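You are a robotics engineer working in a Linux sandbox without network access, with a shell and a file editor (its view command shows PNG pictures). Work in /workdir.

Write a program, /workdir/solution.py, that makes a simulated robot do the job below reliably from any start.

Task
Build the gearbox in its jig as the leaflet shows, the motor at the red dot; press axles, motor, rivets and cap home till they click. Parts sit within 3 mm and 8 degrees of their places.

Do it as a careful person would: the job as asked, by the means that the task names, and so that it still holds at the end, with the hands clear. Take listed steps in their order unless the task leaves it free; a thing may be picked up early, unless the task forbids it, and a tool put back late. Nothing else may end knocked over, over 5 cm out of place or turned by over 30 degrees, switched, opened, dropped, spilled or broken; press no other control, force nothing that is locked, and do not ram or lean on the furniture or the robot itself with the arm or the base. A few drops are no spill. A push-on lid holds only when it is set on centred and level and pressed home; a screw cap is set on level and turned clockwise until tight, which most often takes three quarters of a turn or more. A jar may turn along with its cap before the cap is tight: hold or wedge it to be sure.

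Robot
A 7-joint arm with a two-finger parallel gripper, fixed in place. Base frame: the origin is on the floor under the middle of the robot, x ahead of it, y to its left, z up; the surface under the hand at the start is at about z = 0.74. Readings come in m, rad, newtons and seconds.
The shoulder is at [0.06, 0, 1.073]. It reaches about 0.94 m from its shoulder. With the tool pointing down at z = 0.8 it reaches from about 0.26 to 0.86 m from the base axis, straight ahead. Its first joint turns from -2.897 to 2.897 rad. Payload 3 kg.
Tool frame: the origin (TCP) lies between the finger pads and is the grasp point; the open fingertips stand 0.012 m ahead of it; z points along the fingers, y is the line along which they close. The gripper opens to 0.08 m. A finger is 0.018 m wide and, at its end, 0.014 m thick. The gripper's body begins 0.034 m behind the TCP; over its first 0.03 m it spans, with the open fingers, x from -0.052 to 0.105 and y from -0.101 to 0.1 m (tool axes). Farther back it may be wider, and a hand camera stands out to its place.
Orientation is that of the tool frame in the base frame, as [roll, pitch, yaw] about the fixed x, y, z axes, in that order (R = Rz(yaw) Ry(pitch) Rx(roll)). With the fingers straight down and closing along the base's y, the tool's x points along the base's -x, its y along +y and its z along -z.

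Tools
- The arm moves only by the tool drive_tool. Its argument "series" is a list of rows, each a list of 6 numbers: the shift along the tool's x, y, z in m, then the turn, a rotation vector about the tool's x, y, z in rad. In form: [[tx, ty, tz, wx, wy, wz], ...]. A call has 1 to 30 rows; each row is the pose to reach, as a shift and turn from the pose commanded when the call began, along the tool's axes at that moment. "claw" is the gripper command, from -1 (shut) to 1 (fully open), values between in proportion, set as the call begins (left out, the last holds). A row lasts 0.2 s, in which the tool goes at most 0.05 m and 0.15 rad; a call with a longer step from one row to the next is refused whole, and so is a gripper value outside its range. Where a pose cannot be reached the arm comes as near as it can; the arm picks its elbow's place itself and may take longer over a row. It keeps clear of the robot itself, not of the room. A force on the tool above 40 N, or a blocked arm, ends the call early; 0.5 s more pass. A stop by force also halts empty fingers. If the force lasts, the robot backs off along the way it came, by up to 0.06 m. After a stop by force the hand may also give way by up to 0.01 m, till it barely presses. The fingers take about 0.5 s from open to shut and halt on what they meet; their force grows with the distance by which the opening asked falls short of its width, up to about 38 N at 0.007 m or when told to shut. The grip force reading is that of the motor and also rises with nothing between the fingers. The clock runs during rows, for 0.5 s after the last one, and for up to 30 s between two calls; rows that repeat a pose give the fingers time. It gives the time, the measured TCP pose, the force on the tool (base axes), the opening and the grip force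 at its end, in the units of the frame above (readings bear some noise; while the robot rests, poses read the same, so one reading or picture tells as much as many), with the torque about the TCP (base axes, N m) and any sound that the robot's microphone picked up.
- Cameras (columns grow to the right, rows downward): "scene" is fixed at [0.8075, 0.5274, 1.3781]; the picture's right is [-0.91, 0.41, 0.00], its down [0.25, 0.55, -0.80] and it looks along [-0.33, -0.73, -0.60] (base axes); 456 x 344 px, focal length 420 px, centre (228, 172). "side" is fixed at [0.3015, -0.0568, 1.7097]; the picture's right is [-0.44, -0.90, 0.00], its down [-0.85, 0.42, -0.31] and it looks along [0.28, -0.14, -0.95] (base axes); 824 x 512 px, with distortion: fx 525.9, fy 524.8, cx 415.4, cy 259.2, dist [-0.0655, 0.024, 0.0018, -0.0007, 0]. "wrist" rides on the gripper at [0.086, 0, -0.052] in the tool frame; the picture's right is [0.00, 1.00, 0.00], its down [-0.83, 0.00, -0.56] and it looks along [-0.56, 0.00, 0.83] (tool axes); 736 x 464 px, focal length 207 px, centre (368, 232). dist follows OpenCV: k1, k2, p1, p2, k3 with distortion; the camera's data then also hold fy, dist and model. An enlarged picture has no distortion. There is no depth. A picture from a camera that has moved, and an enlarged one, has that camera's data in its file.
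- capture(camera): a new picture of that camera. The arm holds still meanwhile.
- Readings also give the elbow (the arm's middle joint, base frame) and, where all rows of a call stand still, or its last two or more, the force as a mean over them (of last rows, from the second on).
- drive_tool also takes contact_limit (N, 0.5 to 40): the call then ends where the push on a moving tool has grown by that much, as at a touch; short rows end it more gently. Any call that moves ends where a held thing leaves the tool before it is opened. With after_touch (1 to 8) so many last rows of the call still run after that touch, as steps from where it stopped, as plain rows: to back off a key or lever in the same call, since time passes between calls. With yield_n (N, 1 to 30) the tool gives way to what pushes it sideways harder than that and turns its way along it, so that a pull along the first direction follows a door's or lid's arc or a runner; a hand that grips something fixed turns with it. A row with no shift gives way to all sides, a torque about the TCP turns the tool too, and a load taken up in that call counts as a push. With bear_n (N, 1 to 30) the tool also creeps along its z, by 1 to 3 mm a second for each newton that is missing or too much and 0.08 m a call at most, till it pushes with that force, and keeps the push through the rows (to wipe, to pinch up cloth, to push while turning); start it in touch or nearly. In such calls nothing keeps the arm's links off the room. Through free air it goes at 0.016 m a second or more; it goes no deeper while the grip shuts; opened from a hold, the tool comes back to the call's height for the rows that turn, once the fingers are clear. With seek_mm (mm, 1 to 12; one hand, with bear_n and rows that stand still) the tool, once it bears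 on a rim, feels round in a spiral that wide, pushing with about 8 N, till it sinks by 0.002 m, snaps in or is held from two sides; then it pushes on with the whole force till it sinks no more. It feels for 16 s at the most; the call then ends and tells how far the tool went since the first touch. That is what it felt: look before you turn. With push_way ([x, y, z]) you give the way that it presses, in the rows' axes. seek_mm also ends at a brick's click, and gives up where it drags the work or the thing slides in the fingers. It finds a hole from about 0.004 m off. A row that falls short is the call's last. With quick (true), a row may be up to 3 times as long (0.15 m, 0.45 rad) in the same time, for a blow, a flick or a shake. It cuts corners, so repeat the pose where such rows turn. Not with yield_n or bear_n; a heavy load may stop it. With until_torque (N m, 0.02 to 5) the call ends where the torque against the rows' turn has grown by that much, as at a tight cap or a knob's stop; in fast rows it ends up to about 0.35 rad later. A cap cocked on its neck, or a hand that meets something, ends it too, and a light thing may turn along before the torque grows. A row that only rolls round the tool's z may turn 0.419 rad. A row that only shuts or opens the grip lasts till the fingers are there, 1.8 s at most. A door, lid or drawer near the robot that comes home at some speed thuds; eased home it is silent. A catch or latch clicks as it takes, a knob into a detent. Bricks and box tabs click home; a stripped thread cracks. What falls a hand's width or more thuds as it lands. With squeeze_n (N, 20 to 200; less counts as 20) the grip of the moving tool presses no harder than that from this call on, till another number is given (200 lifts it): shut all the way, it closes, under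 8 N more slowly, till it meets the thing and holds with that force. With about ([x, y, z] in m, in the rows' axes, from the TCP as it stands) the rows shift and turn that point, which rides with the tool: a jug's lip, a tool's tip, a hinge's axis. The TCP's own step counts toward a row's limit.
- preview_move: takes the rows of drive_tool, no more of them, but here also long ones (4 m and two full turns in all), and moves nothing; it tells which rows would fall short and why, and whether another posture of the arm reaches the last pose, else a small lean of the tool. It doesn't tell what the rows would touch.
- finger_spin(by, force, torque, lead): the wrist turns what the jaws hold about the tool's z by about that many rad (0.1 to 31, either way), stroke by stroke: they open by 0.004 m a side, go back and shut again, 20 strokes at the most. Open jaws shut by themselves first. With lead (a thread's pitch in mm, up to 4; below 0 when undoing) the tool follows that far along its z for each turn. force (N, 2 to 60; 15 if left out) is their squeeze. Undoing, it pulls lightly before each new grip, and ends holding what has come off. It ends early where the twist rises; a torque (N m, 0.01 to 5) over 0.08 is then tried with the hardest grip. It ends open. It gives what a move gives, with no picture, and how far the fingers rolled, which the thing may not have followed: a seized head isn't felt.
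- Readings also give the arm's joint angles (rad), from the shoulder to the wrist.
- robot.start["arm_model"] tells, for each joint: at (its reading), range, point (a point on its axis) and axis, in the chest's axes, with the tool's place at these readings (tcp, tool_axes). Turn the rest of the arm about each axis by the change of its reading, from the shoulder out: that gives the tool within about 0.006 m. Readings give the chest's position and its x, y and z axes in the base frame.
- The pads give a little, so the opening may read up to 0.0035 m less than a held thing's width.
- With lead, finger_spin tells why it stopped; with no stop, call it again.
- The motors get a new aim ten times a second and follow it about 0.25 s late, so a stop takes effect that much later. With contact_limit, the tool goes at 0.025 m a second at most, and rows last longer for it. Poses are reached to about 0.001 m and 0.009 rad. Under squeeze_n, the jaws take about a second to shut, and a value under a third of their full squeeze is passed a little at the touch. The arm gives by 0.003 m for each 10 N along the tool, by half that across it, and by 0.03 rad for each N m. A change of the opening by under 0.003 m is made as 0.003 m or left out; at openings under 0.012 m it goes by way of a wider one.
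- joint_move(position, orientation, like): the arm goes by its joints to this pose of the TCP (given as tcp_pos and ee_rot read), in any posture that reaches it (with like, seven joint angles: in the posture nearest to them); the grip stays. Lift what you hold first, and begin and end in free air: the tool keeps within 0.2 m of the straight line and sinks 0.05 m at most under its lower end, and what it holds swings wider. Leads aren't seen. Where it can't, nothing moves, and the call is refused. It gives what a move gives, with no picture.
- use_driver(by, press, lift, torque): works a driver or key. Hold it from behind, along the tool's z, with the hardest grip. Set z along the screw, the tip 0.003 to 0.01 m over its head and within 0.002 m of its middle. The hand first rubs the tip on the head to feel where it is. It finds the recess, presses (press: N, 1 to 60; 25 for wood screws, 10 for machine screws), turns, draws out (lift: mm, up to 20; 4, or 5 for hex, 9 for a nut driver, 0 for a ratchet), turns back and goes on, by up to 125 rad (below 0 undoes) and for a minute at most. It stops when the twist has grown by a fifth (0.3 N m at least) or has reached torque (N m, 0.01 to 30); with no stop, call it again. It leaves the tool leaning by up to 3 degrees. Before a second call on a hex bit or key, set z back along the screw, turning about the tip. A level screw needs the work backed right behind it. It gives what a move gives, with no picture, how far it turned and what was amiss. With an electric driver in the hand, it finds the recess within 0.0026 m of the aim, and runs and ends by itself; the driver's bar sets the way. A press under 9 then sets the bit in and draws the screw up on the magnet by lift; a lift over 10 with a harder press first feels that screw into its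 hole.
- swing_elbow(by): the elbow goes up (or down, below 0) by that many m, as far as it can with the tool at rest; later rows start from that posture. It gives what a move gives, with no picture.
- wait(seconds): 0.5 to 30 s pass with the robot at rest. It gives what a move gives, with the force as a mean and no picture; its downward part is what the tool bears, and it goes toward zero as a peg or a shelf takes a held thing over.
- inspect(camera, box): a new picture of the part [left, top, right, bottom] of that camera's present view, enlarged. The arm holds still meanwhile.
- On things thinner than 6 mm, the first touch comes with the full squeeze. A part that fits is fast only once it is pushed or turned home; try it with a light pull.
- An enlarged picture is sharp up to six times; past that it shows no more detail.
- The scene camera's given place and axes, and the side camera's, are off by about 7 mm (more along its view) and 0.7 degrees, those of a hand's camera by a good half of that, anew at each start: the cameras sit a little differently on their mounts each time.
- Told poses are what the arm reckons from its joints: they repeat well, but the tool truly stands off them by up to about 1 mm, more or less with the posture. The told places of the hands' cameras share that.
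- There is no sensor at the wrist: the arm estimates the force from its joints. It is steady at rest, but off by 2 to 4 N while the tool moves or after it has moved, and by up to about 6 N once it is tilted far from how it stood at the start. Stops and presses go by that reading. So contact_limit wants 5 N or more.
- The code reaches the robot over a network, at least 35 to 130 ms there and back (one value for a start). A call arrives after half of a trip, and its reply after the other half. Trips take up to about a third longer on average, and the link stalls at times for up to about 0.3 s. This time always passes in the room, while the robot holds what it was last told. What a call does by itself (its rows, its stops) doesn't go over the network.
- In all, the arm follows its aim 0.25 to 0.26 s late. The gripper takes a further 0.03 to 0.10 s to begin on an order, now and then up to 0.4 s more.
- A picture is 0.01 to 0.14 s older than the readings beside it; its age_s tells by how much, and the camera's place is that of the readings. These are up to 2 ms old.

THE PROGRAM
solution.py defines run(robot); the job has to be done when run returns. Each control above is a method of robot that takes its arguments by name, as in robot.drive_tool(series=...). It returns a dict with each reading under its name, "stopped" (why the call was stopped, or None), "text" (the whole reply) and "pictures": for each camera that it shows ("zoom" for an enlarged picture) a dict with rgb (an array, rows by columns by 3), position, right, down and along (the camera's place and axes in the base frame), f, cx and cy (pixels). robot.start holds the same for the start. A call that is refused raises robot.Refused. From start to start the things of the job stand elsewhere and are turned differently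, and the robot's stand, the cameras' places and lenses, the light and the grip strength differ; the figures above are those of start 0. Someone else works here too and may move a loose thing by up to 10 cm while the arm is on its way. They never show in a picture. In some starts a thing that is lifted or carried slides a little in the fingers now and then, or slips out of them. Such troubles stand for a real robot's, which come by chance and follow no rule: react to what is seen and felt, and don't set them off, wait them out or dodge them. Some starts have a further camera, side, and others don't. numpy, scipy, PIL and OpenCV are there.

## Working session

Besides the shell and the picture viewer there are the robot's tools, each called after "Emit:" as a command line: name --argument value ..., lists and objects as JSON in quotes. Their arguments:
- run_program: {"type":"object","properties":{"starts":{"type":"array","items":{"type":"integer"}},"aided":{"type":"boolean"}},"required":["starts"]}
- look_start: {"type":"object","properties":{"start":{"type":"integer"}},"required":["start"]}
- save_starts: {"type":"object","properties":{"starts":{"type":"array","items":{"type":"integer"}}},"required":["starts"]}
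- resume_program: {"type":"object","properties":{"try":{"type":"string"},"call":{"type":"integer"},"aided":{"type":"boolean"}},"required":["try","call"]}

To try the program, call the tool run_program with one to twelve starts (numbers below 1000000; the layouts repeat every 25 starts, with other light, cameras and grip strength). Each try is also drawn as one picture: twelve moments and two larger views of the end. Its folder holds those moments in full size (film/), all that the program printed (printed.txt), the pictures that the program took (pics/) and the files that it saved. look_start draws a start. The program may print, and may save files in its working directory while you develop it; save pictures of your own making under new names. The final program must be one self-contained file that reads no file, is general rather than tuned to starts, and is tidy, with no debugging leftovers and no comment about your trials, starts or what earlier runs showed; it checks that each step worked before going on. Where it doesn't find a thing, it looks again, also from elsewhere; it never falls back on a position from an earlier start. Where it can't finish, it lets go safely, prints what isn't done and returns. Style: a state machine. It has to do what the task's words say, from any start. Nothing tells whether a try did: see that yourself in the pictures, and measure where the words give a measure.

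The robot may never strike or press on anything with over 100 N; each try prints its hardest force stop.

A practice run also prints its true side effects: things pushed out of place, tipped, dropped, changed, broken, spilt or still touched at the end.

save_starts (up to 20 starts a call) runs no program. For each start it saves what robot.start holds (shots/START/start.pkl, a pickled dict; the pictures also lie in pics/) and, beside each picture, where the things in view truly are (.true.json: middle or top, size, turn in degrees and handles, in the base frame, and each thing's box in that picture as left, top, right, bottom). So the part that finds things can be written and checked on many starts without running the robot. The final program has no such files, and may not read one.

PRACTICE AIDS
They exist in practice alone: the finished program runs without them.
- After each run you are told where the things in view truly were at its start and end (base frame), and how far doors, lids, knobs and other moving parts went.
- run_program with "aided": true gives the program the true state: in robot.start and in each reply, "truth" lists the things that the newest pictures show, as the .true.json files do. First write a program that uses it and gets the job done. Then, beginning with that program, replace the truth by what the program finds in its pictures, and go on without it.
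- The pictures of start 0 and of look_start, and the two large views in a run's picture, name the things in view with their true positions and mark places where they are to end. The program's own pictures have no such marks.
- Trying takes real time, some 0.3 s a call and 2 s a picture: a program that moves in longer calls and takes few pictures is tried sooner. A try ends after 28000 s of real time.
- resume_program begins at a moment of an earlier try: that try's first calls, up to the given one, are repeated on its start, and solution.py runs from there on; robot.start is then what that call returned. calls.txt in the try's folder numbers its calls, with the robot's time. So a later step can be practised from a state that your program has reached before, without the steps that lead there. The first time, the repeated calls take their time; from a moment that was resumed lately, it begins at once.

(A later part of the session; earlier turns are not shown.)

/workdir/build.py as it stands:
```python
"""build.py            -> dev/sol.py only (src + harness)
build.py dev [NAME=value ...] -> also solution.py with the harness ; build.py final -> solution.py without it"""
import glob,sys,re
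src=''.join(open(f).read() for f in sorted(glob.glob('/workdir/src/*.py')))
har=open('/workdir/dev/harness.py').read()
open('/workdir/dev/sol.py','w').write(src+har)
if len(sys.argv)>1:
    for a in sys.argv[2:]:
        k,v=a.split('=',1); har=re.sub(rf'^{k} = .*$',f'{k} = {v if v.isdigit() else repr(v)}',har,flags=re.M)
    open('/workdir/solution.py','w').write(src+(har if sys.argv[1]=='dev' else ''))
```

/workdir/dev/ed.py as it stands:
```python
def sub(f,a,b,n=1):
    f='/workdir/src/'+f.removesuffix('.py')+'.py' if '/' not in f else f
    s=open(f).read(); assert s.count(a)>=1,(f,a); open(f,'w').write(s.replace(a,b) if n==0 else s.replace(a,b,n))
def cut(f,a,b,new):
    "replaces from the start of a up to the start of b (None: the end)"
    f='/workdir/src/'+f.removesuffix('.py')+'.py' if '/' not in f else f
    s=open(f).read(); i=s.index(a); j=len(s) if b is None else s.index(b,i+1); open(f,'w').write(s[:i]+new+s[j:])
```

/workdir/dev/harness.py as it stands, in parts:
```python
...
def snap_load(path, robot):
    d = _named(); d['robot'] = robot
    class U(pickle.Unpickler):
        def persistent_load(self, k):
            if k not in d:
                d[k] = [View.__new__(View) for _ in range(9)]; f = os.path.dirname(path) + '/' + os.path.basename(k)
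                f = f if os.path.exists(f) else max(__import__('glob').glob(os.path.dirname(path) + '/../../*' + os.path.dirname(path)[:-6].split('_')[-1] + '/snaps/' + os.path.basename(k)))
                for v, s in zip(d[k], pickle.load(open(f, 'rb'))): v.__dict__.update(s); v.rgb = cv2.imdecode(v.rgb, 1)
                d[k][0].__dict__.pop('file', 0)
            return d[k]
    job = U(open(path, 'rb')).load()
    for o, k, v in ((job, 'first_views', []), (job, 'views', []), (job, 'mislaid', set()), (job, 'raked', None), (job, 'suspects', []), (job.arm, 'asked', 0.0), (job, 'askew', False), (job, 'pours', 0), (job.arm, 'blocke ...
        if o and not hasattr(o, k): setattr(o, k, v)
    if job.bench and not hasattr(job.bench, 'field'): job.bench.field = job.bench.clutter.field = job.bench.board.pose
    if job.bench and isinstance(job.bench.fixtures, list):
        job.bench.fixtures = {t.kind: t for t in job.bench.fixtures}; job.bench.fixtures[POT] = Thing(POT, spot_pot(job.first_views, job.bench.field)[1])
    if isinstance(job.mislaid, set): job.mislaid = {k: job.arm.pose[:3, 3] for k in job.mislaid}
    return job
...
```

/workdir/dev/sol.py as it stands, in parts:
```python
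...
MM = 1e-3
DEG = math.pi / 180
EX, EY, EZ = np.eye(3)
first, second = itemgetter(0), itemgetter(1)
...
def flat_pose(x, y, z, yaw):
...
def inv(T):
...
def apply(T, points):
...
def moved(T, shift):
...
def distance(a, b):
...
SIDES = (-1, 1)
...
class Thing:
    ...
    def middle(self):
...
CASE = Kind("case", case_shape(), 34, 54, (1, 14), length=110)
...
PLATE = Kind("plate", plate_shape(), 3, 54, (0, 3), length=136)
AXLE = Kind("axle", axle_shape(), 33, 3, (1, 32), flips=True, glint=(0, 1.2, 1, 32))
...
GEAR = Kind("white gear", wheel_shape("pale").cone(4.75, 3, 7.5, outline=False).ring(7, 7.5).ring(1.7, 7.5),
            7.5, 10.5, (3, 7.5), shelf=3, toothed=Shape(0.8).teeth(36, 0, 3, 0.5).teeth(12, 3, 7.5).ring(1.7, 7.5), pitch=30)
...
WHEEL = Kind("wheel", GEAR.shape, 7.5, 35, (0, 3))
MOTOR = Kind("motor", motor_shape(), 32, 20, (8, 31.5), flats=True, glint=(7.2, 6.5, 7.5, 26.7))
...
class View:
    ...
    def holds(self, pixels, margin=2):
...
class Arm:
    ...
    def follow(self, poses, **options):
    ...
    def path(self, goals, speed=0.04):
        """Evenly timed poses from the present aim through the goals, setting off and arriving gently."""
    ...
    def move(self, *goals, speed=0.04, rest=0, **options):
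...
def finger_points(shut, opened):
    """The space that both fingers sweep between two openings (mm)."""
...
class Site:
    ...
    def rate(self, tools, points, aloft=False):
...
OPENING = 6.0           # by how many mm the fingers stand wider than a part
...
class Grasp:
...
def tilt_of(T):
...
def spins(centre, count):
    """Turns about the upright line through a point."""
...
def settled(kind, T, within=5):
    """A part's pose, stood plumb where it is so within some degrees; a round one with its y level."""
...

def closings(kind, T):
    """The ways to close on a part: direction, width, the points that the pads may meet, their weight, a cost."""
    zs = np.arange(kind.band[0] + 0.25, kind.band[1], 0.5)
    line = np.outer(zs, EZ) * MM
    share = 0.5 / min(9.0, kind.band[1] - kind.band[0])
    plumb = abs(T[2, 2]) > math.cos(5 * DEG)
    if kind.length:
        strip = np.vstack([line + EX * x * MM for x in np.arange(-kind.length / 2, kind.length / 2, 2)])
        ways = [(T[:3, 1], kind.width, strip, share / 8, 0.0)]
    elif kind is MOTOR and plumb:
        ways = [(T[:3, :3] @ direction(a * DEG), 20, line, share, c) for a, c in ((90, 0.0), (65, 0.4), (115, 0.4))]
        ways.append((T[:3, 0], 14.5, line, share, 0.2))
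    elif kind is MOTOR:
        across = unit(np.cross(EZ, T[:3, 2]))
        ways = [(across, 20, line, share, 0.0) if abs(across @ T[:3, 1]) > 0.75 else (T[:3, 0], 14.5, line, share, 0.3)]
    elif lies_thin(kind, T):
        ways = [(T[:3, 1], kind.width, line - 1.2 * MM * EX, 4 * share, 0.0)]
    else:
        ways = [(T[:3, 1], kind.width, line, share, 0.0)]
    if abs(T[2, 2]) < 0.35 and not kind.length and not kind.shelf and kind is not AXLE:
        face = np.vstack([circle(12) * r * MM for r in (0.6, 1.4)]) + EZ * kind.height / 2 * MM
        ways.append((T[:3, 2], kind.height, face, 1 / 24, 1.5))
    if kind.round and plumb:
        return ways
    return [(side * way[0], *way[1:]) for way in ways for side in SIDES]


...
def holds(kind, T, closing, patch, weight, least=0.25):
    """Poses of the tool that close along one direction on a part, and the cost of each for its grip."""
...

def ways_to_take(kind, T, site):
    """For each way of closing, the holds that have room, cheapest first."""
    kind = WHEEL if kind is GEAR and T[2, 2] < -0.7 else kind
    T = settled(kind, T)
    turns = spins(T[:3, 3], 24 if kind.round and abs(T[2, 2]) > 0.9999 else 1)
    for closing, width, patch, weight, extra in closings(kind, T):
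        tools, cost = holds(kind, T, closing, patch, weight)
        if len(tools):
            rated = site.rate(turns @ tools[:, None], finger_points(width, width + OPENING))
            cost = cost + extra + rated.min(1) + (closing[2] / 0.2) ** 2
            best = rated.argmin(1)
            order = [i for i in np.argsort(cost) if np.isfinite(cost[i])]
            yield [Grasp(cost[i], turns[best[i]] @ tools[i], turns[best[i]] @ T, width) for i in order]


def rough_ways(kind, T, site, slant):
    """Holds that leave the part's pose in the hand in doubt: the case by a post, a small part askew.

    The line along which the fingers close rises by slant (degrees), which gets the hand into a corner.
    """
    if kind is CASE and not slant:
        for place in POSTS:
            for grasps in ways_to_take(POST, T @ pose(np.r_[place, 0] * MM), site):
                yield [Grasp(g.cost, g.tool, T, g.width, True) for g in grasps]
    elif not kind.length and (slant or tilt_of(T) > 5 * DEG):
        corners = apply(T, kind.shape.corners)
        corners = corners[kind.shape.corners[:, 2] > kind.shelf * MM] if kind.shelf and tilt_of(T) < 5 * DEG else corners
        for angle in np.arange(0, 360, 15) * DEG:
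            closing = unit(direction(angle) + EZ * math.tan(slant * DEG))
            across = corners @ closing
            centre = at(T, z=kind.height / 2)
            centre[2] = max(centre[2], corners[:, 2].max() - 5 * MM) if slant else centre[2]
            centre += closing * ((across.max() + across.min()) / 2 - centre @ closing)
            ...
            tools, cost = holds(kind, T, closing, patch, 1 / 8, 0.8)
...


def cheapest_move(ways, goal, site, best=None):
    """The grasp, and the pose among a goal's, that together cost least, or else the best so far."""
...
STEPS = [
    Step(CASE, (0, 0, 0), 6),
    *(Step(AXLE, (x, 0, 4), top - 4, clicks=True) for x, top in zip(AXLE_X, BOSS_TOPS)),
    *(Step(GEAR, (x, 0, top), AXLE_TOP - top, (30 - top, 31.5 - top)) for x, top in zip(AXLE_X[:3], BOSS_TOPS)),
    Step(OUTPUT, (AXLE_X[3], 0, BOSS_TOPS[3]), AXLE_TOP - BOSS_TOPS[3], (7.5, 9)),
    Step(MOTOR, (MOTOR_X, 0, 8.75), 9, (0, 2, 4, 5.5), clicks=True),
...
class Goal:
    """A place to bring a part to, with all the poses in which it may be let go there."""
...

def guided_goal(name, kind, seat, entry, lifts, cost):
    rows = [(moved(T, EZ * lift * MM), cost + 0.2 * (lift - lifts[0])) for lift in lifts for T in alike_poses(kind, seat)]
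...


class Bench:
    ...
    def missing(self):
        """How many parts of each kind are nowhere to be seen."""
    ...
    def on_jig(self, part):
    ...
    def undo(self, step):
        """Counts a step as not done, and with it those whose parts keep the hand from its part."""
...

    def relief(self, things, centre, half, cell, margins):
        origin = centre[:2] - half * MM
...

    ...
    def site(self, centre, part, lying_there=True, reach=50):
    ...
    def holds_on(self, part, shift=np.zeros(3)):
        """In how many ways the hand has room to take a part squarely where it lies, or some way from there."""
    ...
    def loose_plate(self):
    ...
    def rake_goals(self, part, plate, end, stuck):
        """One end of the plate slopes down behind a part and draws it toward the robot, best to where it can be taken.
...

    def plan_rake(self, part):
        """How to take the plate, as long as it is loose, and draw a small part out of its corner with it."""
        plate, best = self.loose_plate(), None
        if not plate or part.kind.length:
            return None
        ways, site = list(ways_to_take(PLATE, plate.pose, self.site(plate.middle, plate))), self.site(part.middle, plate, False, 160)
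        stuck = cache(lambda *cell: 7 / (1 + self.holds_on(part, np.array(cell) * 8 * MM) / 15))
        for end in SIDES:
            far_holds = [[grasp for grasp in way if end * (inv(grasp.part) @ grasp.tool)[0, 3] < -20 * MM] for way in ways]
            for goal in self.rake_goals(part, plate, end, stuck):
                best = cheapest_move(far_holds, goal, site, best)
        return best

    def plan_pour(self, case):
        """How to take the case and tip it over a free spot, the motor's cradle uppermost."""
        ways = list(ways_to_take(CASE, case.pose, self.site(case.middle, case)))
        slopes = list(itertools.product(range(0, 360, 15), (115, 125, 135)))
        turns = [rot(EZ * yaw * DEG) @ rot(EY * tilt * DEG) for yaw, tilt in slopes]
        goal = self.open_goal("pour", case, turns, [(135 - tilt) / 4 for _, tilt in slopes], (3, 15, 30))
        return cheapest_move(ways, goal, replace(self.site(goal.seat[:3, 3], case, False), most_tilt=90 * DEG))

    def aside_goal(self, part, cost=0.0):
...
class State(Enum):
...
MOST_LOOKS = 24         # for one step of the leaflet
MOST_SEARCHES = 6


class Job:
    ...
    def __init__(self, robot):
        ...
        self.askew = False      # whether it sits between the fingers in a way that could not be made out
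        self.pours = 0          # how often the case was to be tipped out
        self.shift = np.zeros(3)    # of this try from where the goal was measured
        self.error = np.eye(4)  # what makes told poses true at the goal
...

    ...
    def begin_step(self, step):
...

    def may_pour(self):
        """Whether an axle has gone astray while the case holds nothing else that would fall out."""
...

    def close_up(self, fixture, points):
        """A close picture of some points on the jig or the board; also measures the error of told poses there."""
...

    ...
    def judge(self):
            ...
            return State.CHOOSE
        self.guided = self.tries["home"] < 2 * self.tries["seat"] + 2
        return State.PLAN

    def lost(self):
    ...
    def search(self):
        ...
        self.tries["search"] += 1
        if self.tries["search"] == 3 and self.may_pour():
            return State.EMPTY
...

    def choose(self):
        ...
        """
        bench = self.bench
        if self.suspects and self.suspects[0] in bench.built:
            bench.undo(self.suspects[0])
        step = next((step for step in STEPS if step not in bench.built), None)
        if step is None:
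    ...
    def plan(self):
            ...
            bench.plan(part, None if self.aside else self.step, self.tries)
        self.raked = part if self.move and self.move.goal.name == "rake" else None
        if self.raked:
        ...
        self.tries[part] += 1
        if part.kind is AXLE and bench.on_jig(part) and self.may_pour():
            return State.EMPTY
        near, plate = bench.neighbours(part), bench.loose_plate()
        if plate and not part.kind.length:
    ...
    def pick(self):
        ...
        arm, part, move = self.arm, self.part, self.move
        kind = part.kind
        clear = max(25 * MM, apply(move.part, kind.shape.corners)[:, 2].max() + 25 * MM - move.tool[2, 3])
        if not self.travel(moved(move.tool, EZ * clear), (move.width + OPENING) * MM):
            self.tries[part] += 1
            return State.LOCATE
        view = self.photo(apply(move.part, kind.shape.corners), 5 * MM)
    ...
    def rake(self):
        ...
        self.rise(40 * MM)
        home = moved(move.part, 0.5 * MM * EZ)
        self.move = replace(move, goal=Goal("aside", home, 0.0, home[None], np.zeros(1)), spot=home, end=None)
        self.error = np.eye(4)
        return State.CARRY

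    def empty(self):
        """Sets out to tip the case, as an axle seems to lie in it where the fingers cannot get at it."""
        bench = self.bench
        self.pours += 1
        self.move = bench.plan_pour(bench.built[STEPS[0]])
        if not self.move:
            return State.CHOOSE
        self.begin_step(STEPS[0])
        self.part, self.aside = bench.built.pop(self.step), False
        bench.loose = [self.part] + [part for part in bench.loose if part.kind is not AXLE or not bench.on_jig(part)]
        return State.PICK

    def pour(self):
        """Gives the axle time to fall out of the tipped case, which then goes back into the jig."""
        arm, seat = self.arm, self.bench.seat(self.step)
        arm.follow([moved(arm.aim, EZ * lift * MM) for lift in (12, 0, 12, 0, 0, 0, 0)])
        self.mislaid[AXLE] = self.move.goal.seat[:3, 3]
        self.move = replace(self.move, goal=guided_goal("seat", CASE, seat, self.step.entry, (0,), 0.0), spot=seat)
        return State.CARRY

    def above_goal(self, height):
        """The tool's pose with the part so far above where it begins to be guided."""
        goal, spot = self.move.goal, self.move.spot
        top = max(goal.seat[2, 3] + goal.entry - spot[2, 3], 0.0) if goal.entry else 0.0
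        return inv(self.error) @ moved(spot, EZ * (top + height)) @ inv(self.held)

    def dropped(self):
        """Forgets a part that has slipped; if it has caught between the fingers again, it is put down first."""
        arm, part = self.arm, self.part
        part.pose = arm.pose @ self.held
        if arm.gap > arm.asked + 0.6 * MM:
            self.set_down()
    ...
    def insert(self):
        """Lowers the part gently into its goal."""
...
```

```bash
cd /workdir && python - <<'E'
import sys; sys.path.insert(0,'/workdir/dev')
from ed import *
cut('i_bench','    def plan_rake(','    def plan_pour(','''    def plan_rake(self, part):
        """How to take the plate, as long as it is loose, and draw a small part out of its corner with it.

        Where that works only with the plate lying the other way round, the move is to turn it.
        """
        plate, best = self.loose_plate(), None
        if not plate or part.kind.length:
            return None
        here, there = self.site(plate.middle, plate), self.site(part.middle, plate, False, 160)
        stuck = cache(lambda *cell: 7 / (1 + self.holds_on(part, np.array(cell) * 8 * MM) / 15))
        goals = [(end, goal) for end in SIDES for goal in self.rake_goals(part, plate, end, stuck)]
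        for T in (plate.pose, plate.pose @ flat_pose(0, 0, 0, math.pi)):
            ways = list(ways_to_take(PLATE, T, here))
            for end, goal in goals:
                far_holds = [[grasp for grasp in way if end * (inv(grasp.part) @ grasp.tool)[0, 3] < -20 * MM] for way in ways]
                best = cheapest_move(far_holds, goal, there, best)
            if best and T is plate.pose:
                return best
        return best and cheapest_move(ways_to_take(PLATE, plate.pose, here), plain_goal("turn", T), here)

''')
sub('i_bench','''def guided_goal(''','''def plain_goal(name, T):
    T = moved(T, 0.5 * MM * EZ)
    return Goal(name, T, 0.0, T[None], np.zeros(1))


def guided_goal(''')
sub('j_job','''        home = moved(move.part, 0.5 * MM * EZ)
        self.move = replace(move, goal=Goal("aside", home, 0.0, home[None], np.zeros(1)), spot=home, end=None)
''','''        home = plain_goal("aside", move.part)
        self.move = replace(move, goal=home, spot=home.seat, end=None)
''')
sub('j_job','self.move.goal.name == "rake" else None','self.move.goal.name in ("rake", "turn") else None')
sub('i_bench','''    def relief(self''','''    def topmost(self):
        """The last step built whose part lifts off: it has not clicked, and it is not the gear under the motor."""
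        captive = any(step.kind is MOTOR for step in self.built) and next(step for step in STEPS if step.kind is GEAR)
        return next((step for step in STEPS[:0:-1] if step in self.built and not step.clicks and step is not captive), None)

    def relief(self''')
cut('j_job','    def may_pour(','    def close_up(','''    def may_empty(self):
        """Whether the case may be emptied: only while it is open, and not again and again."""
        kinds = {step.kind for step in self.bench.built}
        return CASE in kinds and PLATE not in kinds and self.pours < 3

    def may_lie_in_case(self, kind):
        """Whether a part was mislaid so near the case that it may hide in it; an axle bounces far."""
        return kind in self.mislaid and (kind is AXLE or distance(self.mislaid[kind][:2], self.bench.jig.middle[:2]) < 0.12)

''')
sub('j_job','''self.tries["search"] == 3 and self.may_pour():''','''self.tries["search"] == 3 and self.may_lie_in_case(self.step.kind) and self.may_empty():''')
sub('j_job','''        if part.kind is AXLE and bench.on_jig(part) and self.may_pour():
            return State.EMPTY
''','''        if bench.on_jig(part) and not part.kind.length and self.may_empty():
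            return State.LOCATE if self.tries[part] < 2 else State.EMPTY
''')
sub('j_job','''        self.guided = self.tries["home"] < 2 * self.tries["seat"] + 2
        return State.PLAN
''','''        self.tries["short"] += 1
        self.guided = self.tries["home"] < 2 * self.tries["seat"] + 2
        return State.EMPTY if self.tries["short"] > 7 and self.may_empty() else State.PLAN
''')
cut('j_job','    def empty(','    def above_goal(','''    def empty(self):
        """Empties the case, as a part seems to lie in it where the fingers cannot get at it.

        What lifts off is laid aside, one part at a time; then the case is taken out to be tipped.
        """
        bench = self.bench
        top = bench.topmost()
        self.emptying = bool(top)
        if top:
            self.begin_step(top)
            self.part, self.aside = bench.built[top], True
            bench.undo(top)
            return State.LOCATE
        self.pours += 1
        self.move = bench.plan_pour(bench.built[STEPS[0]])
        if not self.move:
            return State.CHOOSE
        self.begin_step(STEPS[0])
        self.part, self.aside = bench.built.pop(self.step), False
        bench.loose = [self.part] + [part for part in bench.loose if not bench.on_jig(part)]
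        return State.PICK

    def pour(self):
        """Gives the part time to fall out of the tipped case, which then goes back into the jig."""
        arm, seat = self.arm, self.bench.seat(self.step)
        arm.follow([moved(arm.aim, EZ * lift * MM) for lift in (12, 0, 12, 0, 0, 0, 0)])
        self.mislaid.update(dict.fromkeys(self.bench.missing(), self.move.goal.seat[:3, 3]))
        self.move = replace(self.move, goal=guided_goal("seat", CASE, seat, self.step.entry, (0,), 0.0), spot=seat)
        return State.CARRY

''')
sub('j_job','''        self.pours = 0          # how often the case was to be tipped out
''','''        self.emptying = False   # whether parts are being taken off so that the case can be tipped out
        self.pours = 0          # how often it was to be tipped out
        self.picks = 0
''')
sub('j_job','''        bench = self.bench
        if self.suspects and self.suspects[0] in bench.built:''','''        bench = self.bench
        if self.emptying:
            return State.EMPTY
        if self.suspects and self.suspects[0] in bench.built:''')
sub('j_job','''        kind = part.kind
        clear = max(25''','''        kind = part.kind
        self.picks += 1
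        if self.picks > MOST_PICKS:
            return State.FINISH
        clear = max(25''')
sub('j_job','''MOST_SEARCHES = 6
''','''MOST_SEARCHES = 6
MOST_PICKS = 100        # for the whole job
''')
cut('f_plan','def ways_to_take(','def rough_ways(','''def ways_to_take(kind, T, site):
    """For each way of closing, the holds that have room, cheapest first."""
    T = settled(kind, T)
    turns = spins(T[:3, 3], 24 if kind.round and abs(T[2, 2]) > 0.9999 else 1)
    for section in [kind] if kind is not GEAR else [GEAR] * int(T[2, 2] > -0.7) + [WHEEL] * int(T[2, 2] < 0.8):
        for closing, width, patch, weight, extra in closings(section, T):
            tools, cost = holds(section, T, closing, patch, weight)
            if len(tools):
                rated = site.rate(turns @ tools[:, None], finger_points(width, width + OPENING))
                cost = cost + extra + rated.min(1) + (closing[2] / 0.2) ** 2
                best = rated.argmin(1)
                order = [i for i in np.argsort(cost) if np.isfinite(cost[i])]
                yield [Grasp(cost[i], turns[best[i]] @ tools[i], turns[best[i]] @ T, width) for i in order]


''')
sub('f_plan','''    for section in [kind] if kind is not GEAR else [GEAR] * int(T[2, 2] > -0.7) + [WHEEL] * int(T[2, 2] < 0.8):
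''','''    for section in sections(kind, T):
''')
sub('f_plan','''def closings(''','''def sections(kind, T):
    """By what a part may be held: a white gear by its pinion unless that is down, by its wheel unless it lies flat."""
    if kind is not GEAR or T[2, 2] > 0.8:
        return [kind]
    return [WHEEL] if T[2, 2] < -0.7 else [GEAR, WHEEL]


def closings(''')
sub('f_plan','''        corners = apply(T, kind.shape.corners)
        corners = corners[kind.shape.corners[:, 2] > kind.shelf * MM] if kind.shelf and tilt_of(T) < 5 * DEG else corners
''','''        kind = kind if tilt_of(T) < 5 * DEG else replace(kind, shelf=0)
        corners = apply(T, kind.shape.corners)
        corners = corners[kind.shape.corners[:, 2] > kind.shelf * MM] if kind.shelf else corners
''')
sub('/workdir/dev/harness.py',"(job, 'pours', 0),","(job, 'pours', 0), (job, 'picks', 0), (job, 'emptying', False),")
E
python build.py; cd dev; cat t50.py; python t50.py 043_start309:301 043_start317:432 043_start317:408
```

```text
from rp import *
def show(job,p):
    b=job.bench; t=time.time(); m=b.plan(p,job.step,Counter())
    if not m: print(p.kind.name,None,round(time.time()-t)); return
    put=m.spot@inv(m.part)@m.tool; c=inv(m.tool)@m.part
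    print(p.kind.name,f't{tilt_of(p.pose)/DEG:.0f}',m.goal.name if m.goal else 'rake',f'cost {m.cost:.1f} w {m.width:.1f} rough {m.rough} tilt {tilt_of(m.tool@UPSIDE_DOWN)/DEG:.0f}->{tilt_of(put@UPSIDE_DOWN)/DEG:.0f} slant {np.arcsin(m.tool[2,1])/DEG:.0f} spot t{tilt_of(m.spot)/DEG:.0f} low {(apply(m.spot,p.kind.shape.corners)[:,2].min()-b.floor)/MM:.1f} mid',at(c,z=p.kind.height/2)/MM,f'{time.time()-t:.0f}s')
    return m
if __name__=='__main__':
    job,st,robot=at_call('021_start7',570,'PLAN'); b=job.bench; b.clutter=Clutter(job.views,b.board.pose,b.things(),16); show(job,job.part)
    job,st,robot=at_call('021_start9',575,'PLAN'); show(job,job.part)
    b=job.bench; spot=at(b.board.pose,-100,-250); b.loose.remove(job.part)
    for kind,tilt in ((GEAR,180),(GEAR,165),(OUTPUT,117),(OUTPUT,180),(SLEEVES[0],90),(SLEEVES[2],90),(CAP,180),(CAP,90),(ROLLER,90),(MOTOR,180),(MOTOR,90),(AXLE,90),(RIVET,90)):
      for yaw in (20,110):
        T=about_middle(kind,spot,rot(EZ*yaw*DEG)@rot(EY*tilt*DEG)); T[2,3]+=b.floor-apply(T,kind.shape.corners)[:,2].min(); p=Thing(kind,T); b.loose.append(p)
        job.step=next(s for s in STEPS if s.kind is kind); keep=b.built; b.built={s:keep.get(s) or Thing(s.kind,b.seat(s)) for s in STEPS[:STEPS.index(job.step)]}
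        show(job,p); b.loose.remove(p); b.built=keep
blue sleeve t0 rake cost 10.7 w 54.0 rough False tilt 30->8 slant 0 spot t22 low 25.6 mid [48.858 -0.    36.123] 77s
rivet t180 lying cost 9.8 w 9.5 rough False tilt 48->27 slant 0 spot t105 low 4.0 mid [-3.551  0.     7.291] 2s
white gear t180 upright cost 15.7 w 35.0 rough False tilt 52->51 slant 0 spot t77 low 28.0 mid [-7.419 -0.    10.531] 1s
white gear t180 upright cost 15.7 w 35.0 rough False tilt 52->51 slant 0 spot t77 low 28.0 mid [-7.419 -0.    10.531] 1s
white gear t165 upright cost 10.3 w 35.0 rough False tilt 50->38 slant 0 spot t77 low 0.5 mid [-4.359  0.    11.227] 1s
white gear t165 upright cost 10.4 w 35.0 rough False tilt 50->38 slant 0 spot t77 low 0.5 mid [-4.359  0.    11.227] 1s
output gear t117 upright cost 7.0 w 7.8 rough False tilt 38->36 slant 0 spot t43 low 0.5 mid [-0.501 -0.     5.949] 2s
output gear t117 upright cost 7.2 w 7.8 rough False tilt 38->36 slant 0 spot t43 low 0.5 mid [-0.501 -0.     5.949] 2s
output gear t180 lying cost 8.3 w 7.8 rough False tilt 42->33 slant 0 spot t105 low 0.5 mid [1.994 0.    3.194] 3s
output gear t180 lying cost 8.3 w 7.8 rough False tilt 42->33 slant 0 spot t105 low 0.5 mid [1.994 0.    3.194] 3s
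red sleeve t90 upright cost 6.8 w 9.6 rough False tilt 48->32 slant 0 spot t10 low 0.5 mid [-3.773  0.    11.528] 4s
red sleeve t90 upright cost 6.8 w 9.6 rough False tilt 48->32 slant 0 spot t170 low 0.5 mid [-3.773  0.    11.528] 5s
blue sleeve t90 upright cost 7.0 w 9.6 rough False tilt 12->47 slant 0 spot t149 low 0.5 mid [-3.196 -0.    10.298] 4s
blue sleeve t90 upright cost 7.0 w 9.6 rough False tilt 45->30 slant 0 spot t165 low 4.0 mid [-4.659  0.    10.401] 5s
cap t180 lying cost 9.7 w 14.0 rough False tilt 30->45 slant 0 spot t105 low 4.0 mid [ 3.539  0.    10.88 ] 3s
cap t180 lying cost 9.7 w 14.0 rough False tilt 30->45 slant 0 spot t105 low 4.0 mid [ 3.539  0.    10.88 ] 2s
cap t90 upright cost 6.2 w 14.0 rough False tilt 42->31 slant 0 spot t17 low 4.0 mid [-3.344 -0.     8.749] 5s
cap t90 upright cost 6.3 w 14.0 rough False tilt 42->31 slant 0 spot t17 low 4.0 mid [-3.344  0.     8.749] 4s
roller t90 upright cost 5.5 w 21.0 rough False tilt 38->34 slant 0 spot t18 low 0.5 mid [ 2.485 -0.     9.171] 11s
roller t90 upright cost 5.5 w 21.0 rough False tilt 38->34 slant 0 spot t162 low 0.5 mid [2.485 0.    9.171] 15s
motor t180 lying cost 8.3 w 20.0 rough False tilt 42->33 slant 0 spot t105 low 0.5 mid [-0.304  0.     7.988] 24s
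motor t180 lying cost 8.4 w 20.0 rough False tilt 42->33 slant 0 spot t105 low 0.5 mid [-0.304 -0.     7.988] 29s
motor t90 seat cost 5.8 w 20.0 rough False tilt 30->60 slant 0 spot t0 low 22.3 mid [-12.75    0.     17.167] 2s
motor t90 holder cost 6.2 w 20.0 rough False tilt 48->42 slant 0 spot t0 low 10.0 mid [ 3.382  0.    16.187] 2s
axle t90 holder cost 7.0 w 3.0 rough False tilt 48->42 slant 0 spot t0 low 6.0 mid [-0.352 -0.    20.558] 2s
axle t90 holder cost 7.1 w 3.0 rough False tilt 48->42 slant 0 spot t180 low 6.0 mid [-0.352  0.    20.558] 2s
rivet t90 holder cost 7.6 w 9.5 rough False tilt 50->40 slant 0 spot t0 low 11.0 mid [-1.981 -0.    13.908] 1s
rivet t90 holder cost 7.7 w 9.5 rough False tilt 50->40 slant 0 spot t0 low 11.0 mid [-1.981 -0.    13.908] 1s
```

```bash
cd /workdir && ls && wc -l src/*
```

```text
build.py
dev
m.png
m1.png
m2.png
mont.py
pics
runs
shots
solution.py
src
start0
summ.py
   106 src/a_head.py
   147 src/b_shape.py
   177 src/c_models.py
   227 src/d_view.py
   226 src/e_arm.py
   290 src/f_plan.py
   104 src/g_eyes.py
   332 src/h_find.py
   362 src/i_bench.py
   712 src/j_job.py
  2683 total
```

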